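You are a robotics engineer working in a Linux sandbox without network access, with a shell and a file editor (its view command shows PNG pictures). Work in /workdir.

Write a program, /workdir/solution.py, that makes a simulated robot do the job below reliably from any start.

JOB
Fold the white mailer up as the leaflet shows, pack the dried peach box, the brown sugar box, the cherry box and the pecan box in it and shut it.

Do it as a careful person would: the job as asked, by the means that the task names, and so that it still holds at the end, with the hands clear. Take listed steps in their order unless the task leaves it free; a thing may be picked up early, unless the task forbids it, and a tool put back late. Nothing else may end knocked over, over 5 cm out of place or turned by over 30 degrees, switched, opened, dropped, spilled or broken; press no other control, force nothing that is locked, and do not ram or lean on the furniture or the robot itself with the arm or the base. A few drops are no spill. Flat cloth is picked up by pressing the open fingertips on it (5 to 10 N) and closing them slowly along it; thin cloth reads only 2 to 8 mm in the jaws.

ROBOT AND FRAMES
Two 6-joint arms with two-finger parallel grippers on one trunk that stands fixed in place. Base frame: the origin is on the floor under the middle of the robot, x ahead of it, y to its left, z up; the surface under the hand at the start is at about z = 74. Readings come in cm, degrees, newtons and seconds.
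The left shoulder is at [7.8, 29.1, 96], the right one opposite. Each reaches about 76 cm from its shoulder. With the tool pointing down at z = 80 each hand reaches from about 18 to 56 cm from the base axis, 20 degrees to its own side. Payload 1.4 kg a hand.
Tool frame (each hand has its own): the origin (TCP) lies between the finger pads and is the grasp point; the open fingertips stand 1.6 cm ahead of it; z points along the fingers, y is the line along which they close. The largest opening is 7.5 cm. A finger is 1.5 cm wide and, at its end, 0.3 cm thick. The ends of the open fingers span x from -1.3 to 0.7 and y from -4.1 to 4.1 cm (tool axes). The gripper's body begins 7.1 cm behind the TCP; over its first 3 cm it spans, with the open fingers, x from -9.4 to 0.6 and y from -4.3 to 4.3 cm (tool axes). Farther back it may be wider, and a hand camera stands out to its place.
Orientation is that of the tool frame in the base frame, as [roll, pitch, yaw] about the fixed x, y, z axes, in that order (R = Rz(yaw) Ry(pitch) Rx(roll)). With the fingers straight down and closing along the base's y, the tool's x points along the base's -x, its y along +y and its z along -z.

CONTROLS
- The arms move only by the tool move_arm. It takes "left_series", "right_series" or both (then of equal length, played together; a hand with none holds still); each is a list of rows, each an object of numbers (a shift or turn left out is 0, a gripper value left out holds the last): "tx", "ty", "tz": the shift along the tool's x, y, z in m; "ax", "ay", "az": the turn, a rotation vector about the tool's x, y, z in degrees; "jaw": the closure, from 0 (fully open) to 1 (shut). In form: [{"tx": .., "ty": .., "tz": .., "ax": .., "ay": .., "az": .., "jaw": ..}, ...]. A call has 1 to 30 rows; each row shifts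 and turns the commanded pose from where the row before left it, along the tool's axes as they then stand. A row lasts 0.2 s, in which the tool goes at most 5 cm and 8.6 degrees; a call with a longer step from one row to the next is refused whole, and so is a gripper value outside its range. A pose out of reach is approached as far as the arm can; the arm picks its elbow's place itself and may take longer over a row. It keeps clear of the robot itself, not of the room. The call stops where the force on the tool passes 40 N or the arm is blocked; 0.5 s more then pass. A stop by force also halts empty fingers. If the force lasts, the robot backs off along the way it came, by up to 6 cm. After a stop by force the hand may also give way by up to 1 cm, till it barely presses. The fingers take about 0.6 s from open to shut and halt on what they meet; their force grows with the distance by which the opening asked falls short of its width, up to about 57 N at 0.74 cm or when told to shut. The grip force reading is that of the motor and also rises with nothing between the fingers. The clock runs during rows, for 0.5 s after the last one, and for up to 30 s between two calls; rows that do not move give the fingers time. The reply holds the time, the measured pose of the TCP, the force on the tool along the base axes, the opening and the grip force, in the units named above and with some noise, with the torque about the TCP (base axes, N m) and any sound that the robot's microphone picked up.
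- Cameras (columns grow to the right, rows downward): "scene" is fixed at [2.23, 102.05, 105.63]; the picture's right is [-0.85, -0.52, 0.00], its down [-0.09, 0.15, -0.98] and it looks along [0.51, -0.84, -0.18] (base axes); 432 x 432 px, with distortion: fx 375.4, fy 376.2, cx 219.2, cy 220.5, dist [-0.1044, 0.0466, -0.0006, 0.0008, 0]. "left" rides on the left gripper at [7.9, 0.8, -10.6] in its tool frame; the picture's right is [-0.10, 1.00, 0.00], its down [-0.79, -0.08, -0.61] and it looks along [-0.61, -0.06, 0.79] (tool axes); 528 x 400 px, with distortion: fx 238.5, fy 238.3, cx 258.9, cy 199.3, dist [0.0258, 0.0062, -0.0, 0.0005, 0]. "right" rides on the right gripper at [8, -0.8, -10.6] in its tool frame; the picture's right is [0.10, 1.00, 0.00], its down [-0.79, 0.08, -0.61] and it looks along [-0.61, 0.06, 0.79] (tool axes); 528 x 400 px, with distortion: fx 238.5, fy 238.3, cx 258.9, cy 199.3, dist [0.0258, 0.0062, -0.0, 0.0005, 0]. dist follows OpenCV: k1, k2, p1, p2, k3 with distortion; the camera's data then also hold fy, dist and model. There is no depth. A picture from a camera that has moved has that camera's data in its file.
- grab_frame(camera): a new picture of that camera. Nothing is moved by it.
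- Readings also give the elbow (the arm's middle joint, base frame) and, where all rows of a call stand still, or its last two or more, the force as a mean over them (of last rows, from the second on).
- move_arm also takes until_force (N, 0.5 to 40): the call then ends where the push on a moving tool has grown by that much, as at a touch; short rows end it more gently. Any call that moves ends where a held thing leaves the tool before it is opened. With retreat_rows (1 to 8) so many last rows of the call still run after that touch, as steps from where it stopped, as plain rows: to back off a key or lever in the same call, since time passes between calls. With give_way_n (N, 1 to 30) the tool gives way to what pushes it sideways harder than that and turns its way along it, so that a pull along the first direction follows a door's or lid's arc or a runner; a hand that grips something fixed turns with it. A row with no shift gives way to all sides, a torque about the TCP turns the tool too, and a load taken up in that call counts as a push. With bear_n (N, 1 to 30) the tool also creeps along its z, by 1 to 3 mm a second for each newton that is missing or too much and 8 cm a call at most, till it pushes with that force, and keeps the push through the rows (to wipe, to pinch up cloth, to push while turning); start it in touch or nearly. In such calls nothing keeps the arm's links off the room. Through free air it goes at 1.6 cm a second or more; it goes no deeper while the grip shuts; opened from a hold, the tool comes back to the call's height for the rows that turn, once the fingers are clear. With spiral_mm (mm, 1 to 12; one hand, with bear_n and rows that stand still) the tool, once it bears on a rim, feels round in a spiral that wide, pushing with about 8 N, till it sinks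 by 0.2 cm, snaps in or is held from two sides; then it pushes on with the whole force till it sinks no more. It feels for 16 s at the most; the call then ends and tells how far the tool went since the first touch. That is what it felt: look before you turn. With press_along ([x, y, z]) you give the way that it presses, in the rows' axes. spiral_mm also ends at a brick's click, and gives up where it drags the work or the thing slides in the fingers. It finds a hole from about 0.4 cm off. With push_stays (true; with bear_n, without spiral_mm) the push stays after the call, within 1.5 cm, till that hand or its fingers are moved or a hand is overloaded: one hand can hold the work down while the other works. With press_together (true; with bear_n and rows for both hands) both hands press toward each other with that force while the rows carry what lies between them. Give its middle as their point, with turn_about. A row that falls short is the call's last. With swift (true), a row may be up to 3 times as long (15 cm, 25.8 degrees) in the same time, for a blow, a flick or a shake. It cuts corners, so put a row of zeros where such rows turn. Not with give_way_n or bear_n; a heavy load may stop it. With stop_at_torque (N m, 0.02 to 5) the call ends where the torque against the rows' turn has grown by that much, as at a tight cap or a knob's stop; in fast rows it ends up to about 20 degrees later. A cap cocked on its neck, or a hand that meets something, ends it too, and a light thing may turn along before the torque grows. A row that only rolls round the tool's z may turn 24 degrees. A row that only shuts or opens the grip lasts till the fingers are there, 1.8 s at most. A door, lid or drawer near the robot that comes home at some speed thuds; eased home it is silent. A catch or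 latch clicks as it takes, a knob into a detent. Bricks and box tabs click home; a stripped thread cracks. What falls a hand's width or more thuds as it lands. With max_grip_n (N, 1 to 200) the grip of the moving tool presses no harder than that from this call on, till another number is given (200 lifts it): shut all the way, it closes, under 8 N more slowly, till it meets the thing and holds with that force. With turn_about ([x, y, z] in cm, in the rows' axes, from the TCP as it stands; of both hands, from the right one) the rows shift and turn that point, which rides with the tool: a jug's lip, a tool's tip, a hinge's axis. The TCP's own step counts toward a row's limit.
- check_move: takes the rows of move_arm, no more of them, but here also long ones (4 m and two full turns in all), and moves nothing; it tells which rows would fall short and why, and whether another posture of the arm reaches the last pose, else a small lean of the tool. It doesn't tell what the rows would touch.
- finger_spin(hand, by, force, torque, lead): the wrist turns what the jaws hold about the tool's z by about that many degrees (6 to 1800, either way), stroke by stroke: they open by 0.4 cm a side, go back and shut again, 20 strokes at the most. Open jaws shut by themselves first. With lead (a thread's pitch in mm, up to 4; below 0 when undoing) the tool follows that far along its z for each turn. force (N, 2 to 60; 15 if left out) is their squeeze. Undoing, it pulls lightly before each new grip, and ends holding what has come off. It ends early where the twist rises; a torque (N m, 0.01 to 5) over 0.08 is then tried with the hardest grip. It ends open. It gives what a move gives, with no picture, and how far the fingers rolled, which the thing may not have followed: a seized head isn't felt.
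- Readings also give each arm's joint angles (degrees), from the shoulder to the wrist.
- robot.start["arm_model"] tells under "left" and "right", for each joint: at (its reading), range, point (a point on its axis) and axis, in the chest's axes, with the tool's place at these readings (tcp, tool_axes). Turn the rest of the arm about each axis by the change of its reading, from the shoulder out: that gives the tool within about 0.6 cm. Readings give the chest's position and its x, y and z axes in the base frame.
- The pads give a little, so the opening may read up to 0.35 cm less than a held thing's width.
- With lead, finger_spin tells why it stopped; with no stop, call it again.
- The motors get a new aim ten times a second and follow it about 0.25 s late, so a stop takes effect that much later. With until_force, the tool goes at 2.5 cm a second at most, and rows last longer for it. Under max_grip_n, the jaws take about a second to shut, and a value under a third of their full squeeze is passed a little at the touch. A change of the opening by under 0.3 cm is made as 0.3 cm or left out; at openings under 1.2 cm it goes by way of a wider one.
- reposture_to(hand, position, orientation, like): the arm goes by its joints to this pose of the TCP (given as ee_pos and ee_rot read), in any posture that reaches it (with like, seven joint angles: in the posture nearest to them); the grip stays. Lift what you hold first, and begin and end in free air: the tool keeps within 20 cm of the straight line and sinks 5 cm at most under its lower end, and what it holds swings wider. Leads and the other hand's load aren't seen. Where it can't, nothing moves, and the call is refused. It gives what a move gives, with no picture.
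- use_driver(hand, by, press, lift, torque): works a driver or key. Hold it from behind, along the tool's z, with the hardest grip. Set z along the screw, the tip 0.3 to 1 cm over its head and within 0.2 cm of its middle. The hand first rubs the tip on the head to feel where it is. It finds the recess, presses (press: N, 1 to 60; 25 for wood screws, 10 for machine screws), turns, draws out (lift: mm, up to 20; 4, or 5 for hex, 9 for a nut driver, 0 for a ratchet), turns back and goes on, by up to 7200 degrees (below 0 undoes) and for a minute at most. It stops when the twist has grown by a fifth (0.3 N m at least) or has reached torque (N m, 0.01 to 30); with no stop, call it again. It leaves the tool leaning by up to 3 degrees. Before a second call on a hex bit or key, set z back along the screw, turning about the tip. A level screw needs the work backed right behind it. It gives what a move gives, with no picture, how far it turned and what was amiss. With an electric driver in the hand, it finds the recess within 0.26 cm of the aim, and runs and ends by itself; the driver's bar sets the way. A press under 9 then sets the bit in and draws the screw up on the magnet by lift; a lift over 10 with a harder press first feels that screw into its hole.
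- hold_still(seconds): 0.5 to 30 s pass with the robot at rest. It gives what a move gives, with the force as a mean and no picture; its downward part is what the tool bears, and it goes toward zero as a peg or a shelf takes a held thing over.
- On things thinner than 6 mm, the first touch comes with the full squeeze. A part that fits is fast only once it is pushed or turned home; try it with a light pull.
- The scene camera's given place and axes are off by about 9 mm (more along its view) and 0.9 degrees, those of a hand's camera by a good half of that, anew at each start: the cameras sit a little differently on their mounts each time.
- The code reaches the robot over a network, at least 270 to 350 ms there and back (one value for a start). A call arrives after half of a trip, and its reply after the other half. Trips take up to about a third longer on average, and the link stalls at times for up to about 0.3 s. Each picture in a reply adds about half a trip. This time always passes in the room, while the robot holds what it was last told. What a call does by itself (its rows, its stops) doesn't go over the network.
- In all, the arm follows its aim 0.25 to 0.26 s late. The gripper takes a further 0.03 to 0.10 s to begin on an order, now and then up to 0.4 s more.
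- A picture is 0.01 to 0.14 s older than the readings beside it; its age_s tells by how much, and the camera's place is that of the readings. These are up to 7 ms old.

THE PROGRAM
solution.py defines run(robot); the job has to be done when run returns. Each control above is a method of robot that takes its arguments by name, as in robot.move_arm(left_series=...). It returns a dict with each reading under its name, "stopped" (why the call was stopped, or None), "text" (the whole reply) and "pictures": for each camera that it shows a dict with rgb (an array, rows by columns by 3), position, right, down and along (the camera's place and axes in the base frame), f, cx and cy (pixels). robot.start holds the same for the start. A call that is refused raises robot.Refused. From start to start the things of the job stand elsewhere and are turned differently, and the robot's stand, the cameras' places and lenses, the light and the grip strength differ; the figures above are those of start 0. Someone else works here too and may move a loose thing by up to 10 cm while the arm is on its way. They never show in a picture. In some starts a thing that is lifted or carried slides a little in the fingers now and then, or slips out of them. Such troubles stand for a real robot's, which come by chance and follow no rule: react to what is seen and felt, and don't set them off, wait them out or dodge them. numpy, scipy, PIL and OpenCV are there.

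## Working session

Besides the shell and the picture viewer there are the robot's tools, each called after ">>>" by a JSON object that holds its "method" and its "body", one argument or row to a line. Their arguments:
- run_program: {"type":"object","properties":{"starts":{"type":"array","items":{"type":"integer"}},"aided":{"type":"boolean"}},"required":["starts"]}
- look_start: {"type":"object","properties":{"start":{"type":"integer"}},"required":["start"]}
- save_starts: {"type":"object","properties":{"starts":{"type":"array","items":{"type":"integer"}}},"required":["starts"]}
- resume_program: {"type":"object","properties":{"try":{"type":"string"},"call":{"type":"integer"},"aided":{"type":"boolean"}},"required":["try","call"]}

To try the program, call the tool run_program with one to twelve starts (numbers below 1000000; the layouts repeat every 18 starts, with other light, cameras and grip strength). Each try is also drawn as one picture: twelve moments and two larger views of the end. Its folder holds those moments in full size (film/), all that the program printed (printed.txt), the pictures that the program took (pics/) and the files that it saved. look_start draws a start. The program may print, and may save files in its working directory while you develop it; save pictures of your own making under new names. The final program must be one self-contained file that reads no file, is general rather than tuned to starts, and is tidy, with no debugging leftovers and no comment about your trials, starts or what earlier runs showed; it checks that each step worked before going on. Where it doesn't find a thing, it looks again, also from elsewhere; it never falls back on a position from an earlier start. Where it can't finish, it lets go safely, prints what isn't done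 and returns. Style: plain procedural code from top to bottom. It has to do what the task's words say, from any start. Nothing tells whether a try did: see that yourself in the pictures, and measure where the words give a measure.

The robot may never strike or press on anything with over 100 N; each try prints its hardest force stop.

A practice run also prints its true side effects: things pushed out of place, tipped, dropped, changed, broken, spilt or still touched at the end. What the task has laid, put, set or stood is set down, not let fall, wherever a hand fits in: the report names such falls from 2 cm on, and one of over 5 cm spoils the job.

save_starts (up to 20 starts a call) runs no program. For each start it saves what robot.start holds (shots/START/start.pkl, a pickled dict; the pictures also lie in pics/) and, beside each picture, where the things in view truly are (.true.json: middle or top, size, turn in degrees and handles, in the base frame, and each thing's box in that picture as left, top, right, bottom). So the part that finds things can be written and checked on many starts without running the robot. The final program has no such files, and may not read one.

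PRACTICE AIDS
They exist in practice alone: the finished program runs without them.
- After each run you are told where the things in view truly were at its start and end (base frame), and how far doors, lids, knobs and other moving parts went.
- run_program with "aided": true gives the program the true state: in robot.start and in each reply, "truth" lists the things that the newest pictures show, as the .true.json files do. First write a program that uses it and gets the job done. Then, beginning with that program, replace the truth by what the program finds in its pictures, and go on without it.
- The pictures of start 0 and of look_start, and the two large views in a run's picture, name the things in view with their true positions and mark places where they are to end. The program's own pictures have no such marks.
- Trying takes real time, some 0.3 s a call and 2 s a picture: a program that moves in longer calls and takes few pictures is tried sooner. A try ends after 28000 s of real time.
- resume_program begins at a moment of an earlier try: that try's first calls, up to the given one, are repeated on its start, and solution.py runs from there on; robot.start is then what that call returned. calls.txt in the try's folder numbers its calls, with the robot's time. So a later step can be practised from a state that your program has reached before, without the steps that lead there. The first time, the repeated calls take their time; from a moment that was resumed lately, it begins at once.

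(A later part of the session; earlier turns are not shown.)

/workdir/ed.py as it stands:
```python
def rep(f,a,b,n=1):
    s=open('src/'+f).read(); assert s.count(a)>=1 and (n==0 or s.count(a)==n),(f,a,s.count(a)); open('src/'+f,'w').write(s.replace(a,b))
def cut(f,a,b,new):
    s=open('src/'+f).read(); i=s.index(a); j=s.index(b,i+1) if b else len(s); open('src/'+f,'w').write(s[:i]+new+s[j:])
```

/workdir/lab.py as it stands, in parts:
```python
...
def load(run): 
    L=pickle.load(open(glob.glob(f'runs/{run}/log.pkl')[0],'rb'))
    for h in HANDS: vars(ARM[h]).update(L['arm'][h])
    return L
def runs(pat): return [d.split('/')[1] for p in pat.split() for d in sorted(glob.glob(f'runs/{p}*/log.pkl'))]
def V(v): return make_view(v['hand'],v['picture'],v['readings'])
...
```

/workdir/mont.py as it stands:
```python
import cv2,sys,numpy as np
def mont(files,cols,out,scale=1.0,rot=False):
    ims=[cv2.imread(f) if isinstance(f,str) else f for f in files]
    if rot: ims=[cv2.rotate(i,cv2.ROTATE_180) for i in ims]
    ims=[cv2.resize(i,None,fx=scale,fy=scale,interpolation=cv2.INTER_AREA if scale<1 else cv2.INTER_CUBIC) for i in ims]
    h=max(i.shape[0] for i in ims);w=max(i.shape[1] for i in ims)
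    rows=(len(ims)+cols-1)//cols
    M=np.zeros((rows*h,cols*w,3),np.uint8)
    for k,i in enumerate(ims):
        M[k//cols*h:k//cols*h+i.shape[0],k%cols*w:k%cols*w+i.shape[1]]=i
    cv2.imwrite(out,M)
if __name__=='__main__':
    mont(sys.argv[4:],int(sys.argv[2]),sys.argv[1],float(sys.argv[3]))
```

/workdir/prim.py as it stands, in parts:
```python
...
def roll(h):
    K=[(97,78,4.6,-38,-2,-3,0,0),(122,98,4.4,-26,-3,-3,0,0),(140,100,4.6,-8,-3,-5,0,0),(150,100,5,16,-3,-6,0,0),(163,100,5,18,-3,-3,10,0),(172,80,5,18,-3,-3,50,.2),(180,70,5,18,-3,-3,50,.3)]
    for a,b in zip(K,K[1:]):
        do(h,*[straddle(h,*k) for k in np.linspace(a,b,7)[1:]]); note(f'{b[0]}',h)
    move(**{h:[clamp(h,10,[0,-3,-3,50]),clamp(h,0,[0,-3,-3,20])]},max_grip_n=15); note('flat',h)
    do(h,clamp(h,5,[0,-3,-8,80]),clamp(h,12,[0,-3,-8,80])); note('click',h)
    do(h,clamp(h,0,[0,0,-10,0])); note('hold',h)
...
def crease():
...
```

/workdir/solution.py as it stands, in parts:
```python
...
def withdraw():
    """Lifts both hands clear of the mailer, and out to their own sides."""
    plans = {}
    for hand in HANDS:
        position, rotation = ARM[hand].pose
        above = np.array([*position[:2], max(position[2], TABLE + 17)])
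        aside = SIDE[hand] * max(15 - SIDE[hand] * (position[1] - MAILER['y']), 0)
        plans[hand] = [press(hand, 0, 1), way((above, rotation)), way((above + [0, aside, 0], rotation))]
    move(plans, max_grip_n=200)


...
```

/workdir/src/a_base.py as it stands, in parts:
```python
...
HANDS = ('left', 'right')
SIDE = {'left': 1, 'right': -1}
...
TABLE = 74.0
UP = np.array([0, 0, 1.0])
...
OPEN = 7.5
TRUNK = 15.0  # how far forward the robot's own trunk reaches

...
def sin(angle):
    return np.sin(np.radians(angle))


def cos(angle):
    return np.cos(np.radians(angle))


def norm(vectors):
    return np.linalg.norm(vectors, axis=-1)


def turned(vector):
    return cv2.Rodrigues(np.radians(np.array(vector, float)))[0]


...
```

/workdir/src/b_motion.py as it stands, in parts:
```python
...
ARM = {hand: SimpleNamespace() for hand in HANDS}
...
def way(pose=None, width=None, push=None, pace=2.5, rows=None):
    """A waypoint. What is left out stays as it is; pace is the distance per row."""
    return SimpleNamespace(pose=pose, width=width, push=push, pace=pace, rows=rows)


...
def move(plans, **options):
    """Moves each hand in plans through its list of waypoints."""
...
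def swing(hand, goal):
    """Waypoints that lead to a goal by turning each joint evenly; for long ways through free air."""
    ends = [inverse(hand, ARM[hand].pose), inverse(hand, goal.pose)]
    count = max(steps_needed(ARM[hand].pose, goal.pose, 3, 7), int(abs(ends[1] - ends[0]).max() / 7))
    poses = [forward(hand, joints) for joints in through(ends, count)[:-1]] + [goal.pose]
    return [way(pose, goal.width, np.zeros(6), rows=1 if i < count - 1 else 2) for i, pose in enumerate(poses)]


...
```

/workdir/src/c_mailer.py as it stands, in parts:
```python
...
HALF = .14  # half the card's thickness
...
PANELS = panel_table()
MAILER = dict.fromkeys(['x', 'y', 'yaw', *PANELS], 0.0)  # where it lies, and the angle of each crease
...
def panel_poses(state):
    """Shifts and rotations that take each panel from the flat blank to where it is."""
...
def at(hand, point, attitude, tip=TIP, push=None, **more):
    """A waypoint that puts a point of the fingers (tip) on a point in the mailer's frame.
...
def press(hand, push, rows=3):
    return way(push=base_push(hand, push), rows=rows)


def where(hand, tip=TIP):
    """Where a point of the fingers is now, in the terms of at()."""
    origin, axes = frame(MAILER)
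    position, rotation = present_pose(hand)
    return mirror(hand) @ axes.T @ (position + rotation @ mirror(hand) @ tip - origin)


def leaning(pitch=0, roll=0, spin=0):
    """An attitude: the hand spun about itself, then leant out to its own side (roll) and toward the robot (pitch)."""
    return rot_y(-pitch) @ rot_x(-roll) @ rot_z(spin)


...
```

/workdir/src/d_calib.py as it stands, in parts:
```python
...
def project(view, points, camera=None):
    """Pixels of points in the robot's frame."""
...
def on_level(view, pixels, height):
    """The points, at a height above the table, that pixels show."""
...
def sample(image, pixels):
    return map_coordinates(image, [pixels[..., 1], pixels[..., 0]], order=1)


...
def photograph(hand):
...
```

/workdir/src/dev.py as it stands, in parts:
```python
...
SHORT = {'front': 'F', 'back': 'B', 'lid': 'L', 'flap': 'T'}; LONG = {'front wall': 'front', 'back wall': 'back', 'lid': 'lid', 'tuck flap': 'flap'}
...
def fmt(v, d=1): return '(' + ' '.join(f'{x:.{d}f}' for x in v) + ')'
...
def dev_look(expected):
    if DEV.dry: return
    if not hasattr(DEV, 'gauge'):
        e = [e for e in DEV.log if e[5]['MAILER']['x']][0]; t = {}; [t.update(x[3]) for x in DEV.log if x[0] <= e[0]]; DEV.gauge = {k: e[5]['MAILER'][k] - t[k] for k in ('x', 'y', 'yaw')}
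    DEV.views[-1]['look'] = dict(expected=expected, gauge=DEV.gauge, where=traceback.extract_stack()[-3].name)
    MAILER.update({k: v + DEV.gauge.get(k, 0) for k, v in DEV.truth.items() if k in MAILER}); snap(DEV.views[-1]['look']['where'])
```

View /workdir/v/a.png

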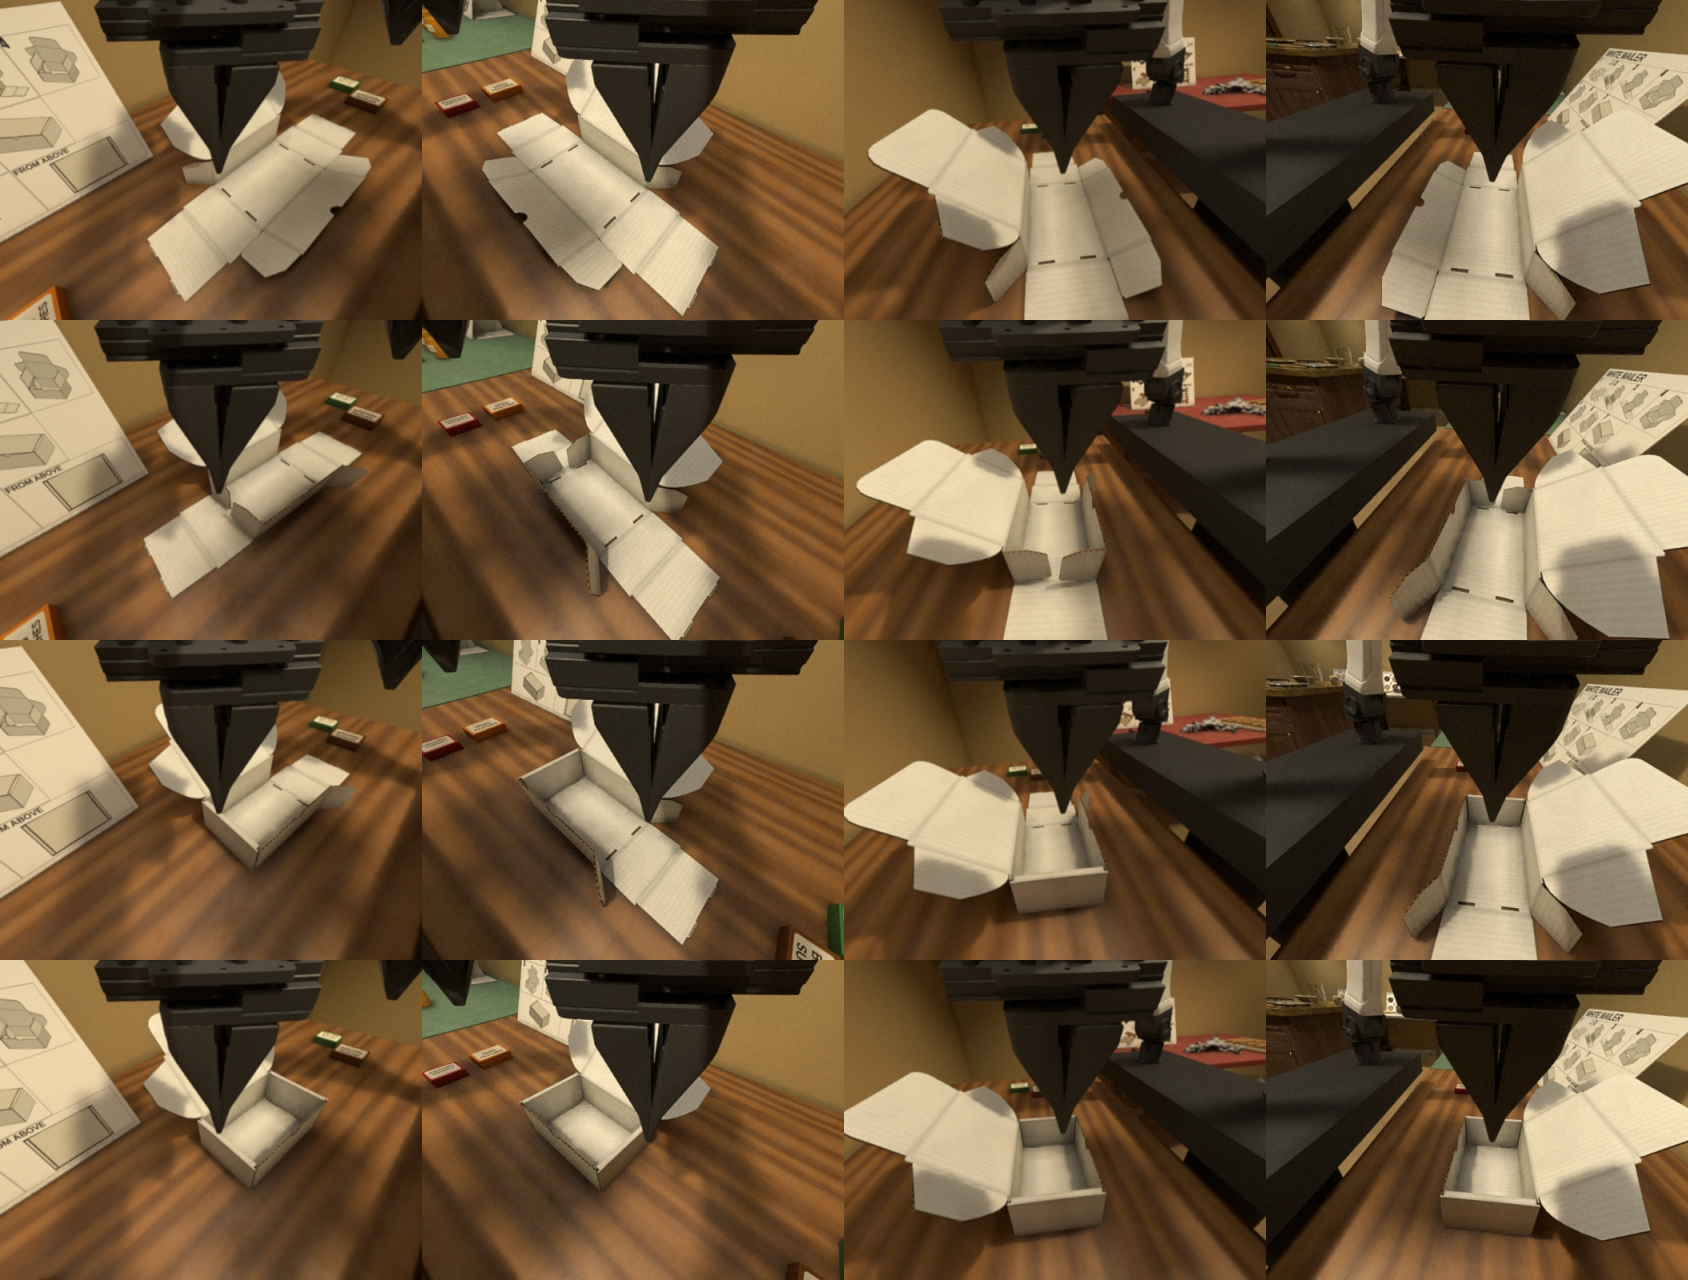

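```bash
cd /workdir; cat > src/g_look.py <<'E'
# ---------------------------------------------------------------- looking at the mailer

LOOK_POSES = [((-5, 16, 21), leaning(5, 0, -35)), ((0, 14, 21), leaning(0, 20, -90))]
RANGES = {'front': (0, 120), 'back': (0, 120), 'lid': (-90, 95), 'flap': (-10, 130), 'ear': (-90, 140),
          'outer': (0, 100), 'inner': (0, 105), 'wing': (-10, 130)}


def panel_edges():
    """A map of which panel each point of the flat blank is on, and points on the panels' edges.

    Each point comes with its panel, its outward normal and the panel whose crease it is on (0 on a cut edge).
    """
    chart, names, rows = np.full((1600, 1600), 255, np.uint8), list(PANELS), []
    for i, (*_, outline) in enumerate(PANELS.values()):
        cv2.fillPoly(chart, [np.round(np.array(outline) * 20 + 800).astype(np.int32)], i)
    for i, (parent, _, _, outline) in enumerate(PANELS.values()):
        corners = np.c_[outline, np.zeros(len(outline))]
        sense = np.sign(cv2.contourArea(np.array(outline, np.float32), True))
        for start, end in zip(corners, np.roll(corners, -1, 0)):
            count, normal = round(norm(end - start) / 1.4), sense * np.cross(end - start, UP) / norm(end - start)
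            for share in (np.arange(count) + .5) / max(count, 1):
                point = start + share * (end - start)
                beyond = int(chart[tuple(np.round((point + .08 * normal)[1::-1] * 20 + 800).astype(int))])
                joined = beyond != 255 and (names[beyond] == parent or PANELS[names[beyond]][0] == names[i])
                rows.append((point, i, normal, max(i, beyond) * joined))
    return SimpleNamespace(chart=chart, **dict(zip(('points', 'panel', 'normals', 'crease'), map(np.array, zip(*rows)))))


EDGES = panel_edges()
CORNERS = [np.c_[outline, np.zeros(len(outline))] for *_, outline in PANELS.values()]


def edge_points(poses, inset=0.0):
    shifts, rotations = (each[EDGES.panel] for each in poses)
    return shifts + np.einsum('nij,nj->ni', rotations, EDGES.points - inset * EDGES.normals)


def toward(poses, eye):
    """For each edge point, the step from the middle of the card to the face that is seen."""
    shifts, normals = poses[0], poses[1][:, :, 2]
    return (HALF * normals * np.sign(((eye - shifts) * normals).sum(1, keepdims=True)))[EDGES.panel]


def visible_edges(views, state):
    """For each picture: the pixels of the edge points, the outward directions there and how well each should show."""
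    poses = shifts, rotations = panel_poses(state)
    points, inside = edge_points(poses), edge_points(poses, .25)
    along = np.cross(points - inside, rotations[EDGES.panel, :, 2])
    flat = ((inside - shifts[:, None]) @ rotations).astype(np.float32)
    sharpness = np.array([1] + [min(abs(state[name]) / 50, 1) for name in PANELS][1:])[EDGES.crease]
    for view in views:
        eye = ((view.camera[0] - shifts[:, None]) @ rotations).astype(np.float32)
        panel, point = np.nonzero(flat[..., 2] * np.sign(eye[..., 2]) < -.05)
        start, end = eye[panel, 0], flat[panel, point]
        cells = np.clip((start + (end - start) * start[:, 2:] / (start - end)[:, 2:]) * 20 + 800.5, 0, 1599).astype(int)
        weights = sharpness.copy()
        weights[point[EDGES.chart[cells[:, 1], cells[:, 0]] == panel]] = 0
        pixels, inward, onward = project(view, np.array([points, inside, points + along]) + toward(poses, view.camera[0]))
        across = (onward - pixels)[:, ::-1] * [1, -1]
        length = norm(across) + 1e-9
        yield pixels, across * (np.sign(((pixels - inward) * across).sum(1)) / length)[:, None], weights * length


def gather_evidence(view):
    """Works out where a picture speaks for card, and where for an edge of it in each of eight directions."""
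    lines, columns = np.mgrid[0:view.free.shape[0]:2, 0:view.free.shape[1]:2]
    behind = on_level(view, np.c_[columns.ravel(), lines.ravel()], 0)[:, 0].reshape(lines.shape)
    card = np.minimum(view.card, np.clip(view.rgb[..., 0] / np.percentile(view.rgb[..., 0], 98) * 8 - 2.4, -1, 1) * view.free)
    # Other white things stand beyond the part of the table that is worked on.
    view.area = np.minimum(card[::2, ::2], np.where((behind > TRUNK) & (behind < 59), 1, .25)).astype(np.float32)
    view.shade = np.log(view.rgb[..., 2] + 15)
    slope = np.array(np.gradient(view.shade))
    near_card = cv2.dilate((card > 0).astype(np.float32), np.ones((7, 7)))
    view.edges = []
    for angle in np.arange(8) * 22.5:
        step = abs(slope[1] * cos(angle) + slope[0] * sin(angle))
        edge = np.clip(step / .06 - .15, 0, 1) * (step / (np.hypot(*slope) + 1e-6)) ** 6 * near_card
        edge = cv2.GaussianBlur(cv2.dilate(edge.astype(np.float32), np.ones((3, 3))), (0, 0), 1.2)
        view.edges.append((edge - .3) * view.free)
    view.edges = np.array(view.edges)


def agreement(views, state):
    """How well the mailer in a state covers the card in the pictures, and how well its edges lie on theirs."""
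    corners = np.concatenate([shift + each @ rotation.T for each, shift, rotation in zip(CORNERS, *panel_poses(state))])
    ends, total = np.cumsum([len(each) for each in CORNERS]), 0
    for view, (pixels, across, weights) in zip(views, visible_edges(views, state)):
        covered, outline = np.zeros(view.area.shape, np.uint8), (project(view, corners) * 4).astype(np.int32)
        for each, end in zip(CORNERS, ends):
            cv2.fillConvexPoly(covered, outline[end - len(each):end], 1, shift=3)
        column, line = np.clip(pixels + .5, 0, np.array(view.free.shape[::-1]) - 1).astype(int).T
        direction = np.round(np.arctan2(across[:, 1], across[:, 0]) * 8 / np.pi).astype(int) % 8
        total += view.edges[direction, line, column] @ weights + .1 * (view.area * covered).sum()
    return total


def search_state(views, state, expected):
    """Improves a state by trying other places, and other angles for each crease."""
    def merit(trial):
        return agreement(views, trial) - 8 * sum(min(abs(trial[name] - expected[name]) / 25, 1) for name in PANELS)

    def changed(change, amount):
        return {**state, **{key: state[key] + amount * share for key, share in change.items()}}

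    for step in (4, 2, 1, .4):
        for change in ({'x': 1}, {'y': 1}, {'yaw': 3}):
            state = max((changed(change, step * amount) for amount in (0, -1, 1)), key=merit)
    for name, (parent, *_) in PANELS.items():
        kind = name.split()[-1]
        if kind in RANGES:
            changes = [{name: 1, parent: 1}] if kind == 'inner' else [{name: 1}] + [{name: 1, 'lid': -1}] * (kind == 'back')
            for change in changes:
                for amounts in (np.arange(*RANGES[kind], 12 / len(change)) - state[name], (-4, 4)):
                    state = max((changed(change, amount) for amount in (0, *amounts)), key=merit)
    return state


def refine_state(views, state, cameras):
    """Fits a state, and small errors in the cameras' places, to the nearest edges in the pictures."""
    def unpack(x):
        errors = x[len(state):].reshape(-1, 6)
        return (dict(zip(state, start + x[:len(state)] * spread)),
                [(camera[0] + .15 * error[:3], turned(.4 * error[3:]) @ camera[1]) for camera, error in zip(cameras, errors)])

    def misses(x):
        trial, moved = unpack(x)
        poses = panel_poses(trial)
        points, rows = edge_points(poses), []
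        for view, camera, (good, pixels, across) in zip(views, moved, found):
            miss = ((project(view, (points + toward(poses, view.camera[0]))[good], camera) - pixels) * across).sum(1)
            rows.append(.7 * np.sign(miss) * np.sqrt(np.log1p((3 * miss / span) ** 2)))
        return np.concatenate([x, *rows])

    start = np.array(list(state.values()))
    spread = np.array([{'x': 2, 'y': 2, 'floor': 0}.get(key, 6) for key in state])
    x = np.zeros(len(state) + 6 * len(views))
    for span in (6, 4, 2.5):
        found, offsets = [], np.arange(-span, span + .01, .25)
        for view, (pixels, across, weights) in zip(views, visible_edges(views, state)):
            lines = pixels[:, None] + offsets[:, None] * across[:, None]
            inner, outer = (sample(view.rgb[..., 2], lines + sign * across[:, None]) for sign in (-1, 1))
            drop = (inner - outer) / (inner.max(1, keepdims=True) + 15)
            strength = np.maximum(drop, -.5 * drop) * (1 - .5 * (offsets / span) ** 2)
            offset = offsets[strength.argmax(1)]
            good = (weights > .6) & (strength.max(1) > .04) & (abs(offset) < span) & (sample(view.free, pixels) > .9)
            found.append((good, (pixels + offset[:, None] * across)[good], across[good]))
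        x = least_squares(misses, x, max_nfev=6).x
        state, moved = unpack(x)
        for view, camera in zip(views, moved):
            view.camera = camera
    return state


def fit_mailer(views, expected):
    """The state of the mailer that the pictures show, beginning from what is expected or from what was before."""
    cameras, expected = [view.camera for view in views], {**MAILER, **expected}
    for view in views:
        gather_evidence(view)
    state = max((expected, MAILER), key=lambda trial: agreement(views, trial))
    for _ in range(5):
        before = agreement(views, state)
        state = refine_state(views, search_state(views, state, expected), cameras)
        if agreement(views, state) < before + 25:
            break
    return state


def withdraw():
    """Lifts both hands clear of the mailer, and out to their own sides."""
    plans = {}
    for hand in HANDS:
        position, rotation = ARM[hand].pose
        above = np.array([*position[:2], max(position[2], TABLE + 17)])
        aside = SIDE[hand] * max(15 - SIDE[hand] * (position[1] - MAILER['y']), 0)
        plans[hand] = [press(hand, 0, 1), way((above, rotation)), way((above + [0, aside, 0], rotation))]
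    move(plans, max_grip_n=200)


def look(expected=None):
    """Finds out how the mailer lies and how far each crease is folded."""
    withdraw()
    views = []
    for pose in LOOK_POSES:
        move({hand: swing(hand, at(hand, *pose, width=0)) + [way(rows=1)] for hand in HANDS})
        views += [photograph(hand) for hand in HANDS]
    MAILER.update(fit_mailer(views, expected or {}))
    dev_look(expected or {})  #D


E
cat > lk.py <<'E'
from lab import *
import sys
from multiprocessing import Pool
def looks(pat):
    out=[]
    for run in runs(pat):
        L=load(run); n=0
        for i,v in enumerate(L['views']):
            if 'look' in v: out.append((run,i))
    return out
def old_expected(w,M):
    if w=='raise_back_wall': return {'front':29,'back':89,'lid':-45,'left wing':22,'left back ear':-45,'right back ear':-45}
    if w=='raise_front_wall': return {'front':89,'left front ear':-35,'right front ear':-35}
    h='left' if M['left outer']<70 else 'right'
    if w=='fold_ears': return {h+' front ear':88,h+' back ear':90}
    if w=='roll_side_wall': return {h+' outer':90,h+' top':80,h+' inner':100}
    return {}
def draw(vs,st):
    ims=[]
    for v,(px,ac,w) in zip(vs,visible_edges(vs,st)):
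        im=cv2.resize(v.rgb[...,::-1].astype(np.uint8),None,fx=2,fy=2,interpolation=cv2.INTER_CUBIC)
        for p,a,k in zip(px,ac,w):
            if k>.3: t=a[::-1]*[1,-1]*k*2; cv2.line(im,tuple(((2*p+.5-t)*8).astype(int).tolist()),tuple(((2*p+.5+t)*8).astype(int).tolist()),(255,0,0),1,cv2.LINE_AA,3)
        ims.append(im[:660])
    return ims
def one(a,show=False):
    run,i=a; L=load(run); v=L['views'][i]; lk=v['look']; n=lk.get('n',4); vs=[V(x) for x in L['views'][i-n+1:i+1]]
    MAILER.update(v['mailer']); ex=lk['expected'] or old_expected(lk['where'],MAILER)
    if len(sys.argv)>2 and sys.argv[2]=='noise':
        r=np.random.default_rng(i); MAILER['x']+=r.uniform(-6,6); MAILER['y']+=r.uniform(-6,6); MAILER['yaw']+=r.uniform(-15,15)
    t0=time.process_time(); st=fit_mailer(vs,ex); dt=time.process_time()-t0
    T={k:v['truth'].get(k,0)+lk['gauge'].get(k,0) for k in MAILER}
    s=f"{run[:3]}_{run[9:]} {i} c{v['call']} {lk['where'][:12]} {dt:.0f}s A{agreement(vs,st):.0f} "+fmt([st[k]-T[k] for k in ('x','y','yaw')])
    for k,a in SHORT.items():
        if a[1:] in ('t',): continue
        d=st[k]-T[k]+(st[k[:-5]+'top']-T[k[:-5]+'top'] if a[1:]=='I' else 0)
        if abs(d)>(1.5 if a in 'FB' else 4): s+=f' {a}{T[k]:.0f}{d:+.0f}'
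    if show: mont(draw(vs,st),2,'v/a.png',.8,True)
    return s
if __name__=='__main__':
    if len(sys.argv)>2 and sys.argv[2].isdigit(): print(one((runs(sys.argv[1])[0],int(sys.argv[2])),True))
    else:
        cv2.setNumThreads(1)
        for s in Pool(2).imap(one,looks(sys.argv[1])): print(s,flush=True)
E
export OMP_NUM_THREADS=1 OPENBLAS_NUM_THREADS=1; time python3 lk.py "084 081_start3"
```

```text
084_0 34 c106 drag_blank 2s A4084 (0.2 0.0 0.3) F0+74 lfe0-8
084_0 38 c146 raise_back_w 2s A4325 (0.2 0.1 0.1)
084_0 42 c159 raise_front_ 2s A3339 (0.2 0.1 0.2)
084_0 46 c182 fold_ears 2s A3283 (0.1 0.1 0.5)
084_0 50 c215 roll_side_wa 3s A2970 (0.2 0.1 0.0) B86-3
084_1 39 c118 drag_blank 2s A4444 (-0.0 0.0 -0.1) F0+61 lfe0-6
084_1 43 c158 raise_back_w 2s A4619 (0.1 -0.0 -0.5)
084_1 47 c171 raise_front_ 2s A3566 (0.1 -0.0 -0.1)
084_1 51 c194 fold_ears 2s A3607 (0.1 -0.1 -0.2)
084_1 55 c226 roll_side_wa 2s A2877 (0.0 -0.1 -0.6) B85+2 lfe90-7
084_1 59 c248 fold_ears 2s A2725 (0.1 -0.0 -0.1)
084_1 63 c279 roll_side_wa 2s A1953 (0.1 -0.0 -0.3) lfe90-6 lbe90-6
084_15 37 c120 drag_blank 2s A4289 (0.1 -0.1 -0.0) F0+65 lfe0-5
084_15 41 c160 raise_back_w 3s A4419 (0.2 -0.0 0.4)
084_5 35 c102 drag_blank 2s A4349 (0.0 0.1 -0.1) F0+53 lfe0-9 lI0+4 rfe0-8
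084_5 39 c142 raise_back_w 3s A4419 (0.2 0.1 -0.0) F29-2 lI0+4
081_3 37 c105 drag_blank 2s A4380 (0.0 0.1 -0.2)
081_3 41 c116 drag_blank 2s A4776 (0.1 0.1 -0.4)
081_3 45 c159 raise_back_w 2s A4543 (0.2 0.0 -0.5)
081_3 49 c172 raise_front_ 2s A3464 (0.0 0.0 0.0)
081_3 53 c193 fold_ears 2s A3769 (0.1 0.1 -0.1)
081_3 57 c226 roll_side_wa 2s A3644 (0.1 0.1 -0.2)
081_3 61 c247 fold_ears 2s A3411 (0.1 0.1 -0.1)
real	0m28.970s
user	0m54.995s
sys	0m0.823s
```

```bash
cd /workdir; export OMP_NUM_THREADS=1 OPENBLAS_NUM_THREADS=1; python3 lk.py 084_start0 34
```

```text
084_0 34 c106 drag_blank 2s A4084 (0.2 0.0 0.3) F0+74 lfe0-8
```

View /workdir/v/a.png

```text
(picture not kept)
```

```bash
cd /workdir; export OMP_NUM_THREADS=1 OPENBLAS_NUM_THREADS=1; python3 - <<'E'
from ed import *
cut('g_look.py',"    lines, columns = np.mgrid[0:view.free","    near_card =",'''    def reach(height):
        return on_level(view, np.c_[columns.ravel(), lines.ravel()], height)[:, 0].reshape(lines.shape)

    lines, columns = np.indices(view.free.shape)
    view.free = view.free * (np.minimum(*map(reach, TRUNK_HEIGHTS)) > TRUNK + .5)
    bright = np.clip(view.rgb[..., 0] / np.percentile(view.rgb[..., 0], 98) * 10 - 1.6, 0, 1)
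    card = np.minimum(view.card, bright) * view.free
    # Other white things stand beyond the part of the table that is worked on.
    view.area = np.minimum(card, np.where((reach(0) > 5) & (reach(0) < 59), 1, .25))[::2, ::2].astype(np.float32)
    slope = np.gradient(np.log(view.rgb[..., 2] + 15))
''')
rep('a_base.py',"TRUNK = 15.0  # how far forward the robot's own trunk reaches","TRUNK, TRUNK_HEIGHTS = 15.0, (7.5, 13.5)  # how far forward the robot's own trunk reaches, and how high over the table")
E
python3 lk.py "084 081_start3"; python3 lk.py "084 081_start3" noise
```

```text
084_0 34 c106 drag_blank 2s A4281 (0.2 0.0 0.2) F0+41 lfe0-7 lI0+4
084_0 38 c146 raise_back_w 3s A4326 (0.2 0.1 0.1)
084_0 42 c159 raise_front_ 3s A3346 (0.2 0.1 0.2)
084_0 46 c182 fold_ears 3s A3304 (0.1 0.1 0.5)
084_0 50 c215 roll_side_wa 4s A3036 (0.2 0.1 0.0) B86-3
084_1 39 c118 drag_blank 3s A4570 (-0.0 0.0 -0.1) F0+61 lfe0-6
084_1 43 c158 raise_back_w 3s A4620 (0.1 -0.0 -0.5)
084_1 47 c171 raise_front_ 3s A3609 (0.1 -0.0 -0.1)
084_1 51 c194 fold_ears 3s A3655 (0.1 -0.1 -0.2)
084_1 55 c226 roll_side_wa 3s A2930 (0.0 -0.1 -0.6) B85+2 lfe90-7
084_1 59 c248 fold_ears 3s A2781 (0.1 -0.0 -0.1)
084_1 63 c279 roll_side_wa 3s A2001 (0.1 -0.0 -0.3) lfe90-6 lbe90-6
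084_15 37 c120 drag_blank 3s A4402 (0.0 -0.1 0.1) F0+49 lfe0-7
084_15 41 c160 raise_back_w 4s A4420 (0.2 -0.0 0.4)
084_5 35 c102 drag_blank 3s A4450 (-0.0 0.0 -0.1) F0-6
084_5 39 c142 raise_back_w 4s A4420 (0.2 0.1 -0.0) F29-2 lI0+4
081_3 37 c105 drag_blank 2s A4387 (0.0 0.1 -0.2)
081_3 41 c116 drag_blank 3s A4865 (0.1 0.1 -0.4)
081_3 45 c159 raise_back_w 2s A4544 (0.2 0.0 -0.5)
081_3 49 c172 raise_front_ 3s A3477 (0.0 0.0 0.0)
081_3 53 c193 fold_ears 3s A3790 (0.1 0.1 -0.1)
081_3 57 c226 roll_side_wa 3s A3659 (0.1 0.1 -0.2)
081_3 61 c247 fold_ears 3s A3440 (0.1 0.1 -0.1)
084_0 34 c106 drag_blank 3s A4281 (0.2 0.0 0.2) F0+42 lfe0-7 lI0+4
084_0 38 c146 raise_back_w 3s A4327 (0.2 0.1 0.1)
084_0 42 c159 raise_front_ 3s A3346 (0.2 0.1 0.2)
084_0 46 c182 fold_ears 3s A3301 (0.1 0.1 0.5)
084_0 50 c215 roll_side_wa 3s A3036 (0.2 0.1 0.0) B86-3
084_1 39 c118 drag_blank 3s A4571 (-0.0 0.0 -0.1) F0+61 lfe0-6
084_1 43 c158 raise_back_w 4s A4621 (0.1 -0.0 -0.5)
084_1 47 c171 raise_front_ 3s A3608 (0.1 -0.0 -0.1)
084_1 51 c194 fold_ears 3s A3654 (0.1 -0.1 -0.2)
084_1 55 c226 roll_side_wa 4s A2931 (0.0 -0.1 -0.6) B85+2 lfe90-6
084_1 59 c248 fold_ears 3s A2783 (0.1 -0.0 -0.1)
084_1 63 c279 roll_side_wa 3s A2001 (0.1 -0.1 -0.3) lbe90-6
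084_15 37 c120 drag_blank 2s A4401 (0.0 -0.1 0.1) F0+49 lfe0-7
084_15 41 c160 raise_back_w 4s A4422 (0.2 -0.0 0.4)
084_5 35 c102 drag_blank 3s A4445 (-0.0 0.0 -0.1) F0-6
084_5 39 c142 raise_back_w 4s A4420 (0.2 0.1 -0.0) F29-2 lI0+4
081_3 37 c105 drag_blank 3s A4387 (0.0 0.1 -0.2)
081_3 41 c116 drag_blank 3s A4864 (0.1 0.1 -0.4)
081_3 45 c159 raise_back_w 3s A4543 (0.2 0.0 -0.5)
081_3 49 c172 raise_front_ 3s A3478 (0.0 0.0 0.0)
081_3 53 c193 fold_ears 3s A3804 (0.1 0.0 -0.1)
081_3 57 c226 roll_side_wa 2s A3659 (0.1 0.1 -0.2)
081_3 61 c247 fold_ears 3s A3441 (0.1 0.0 -0.1)
```

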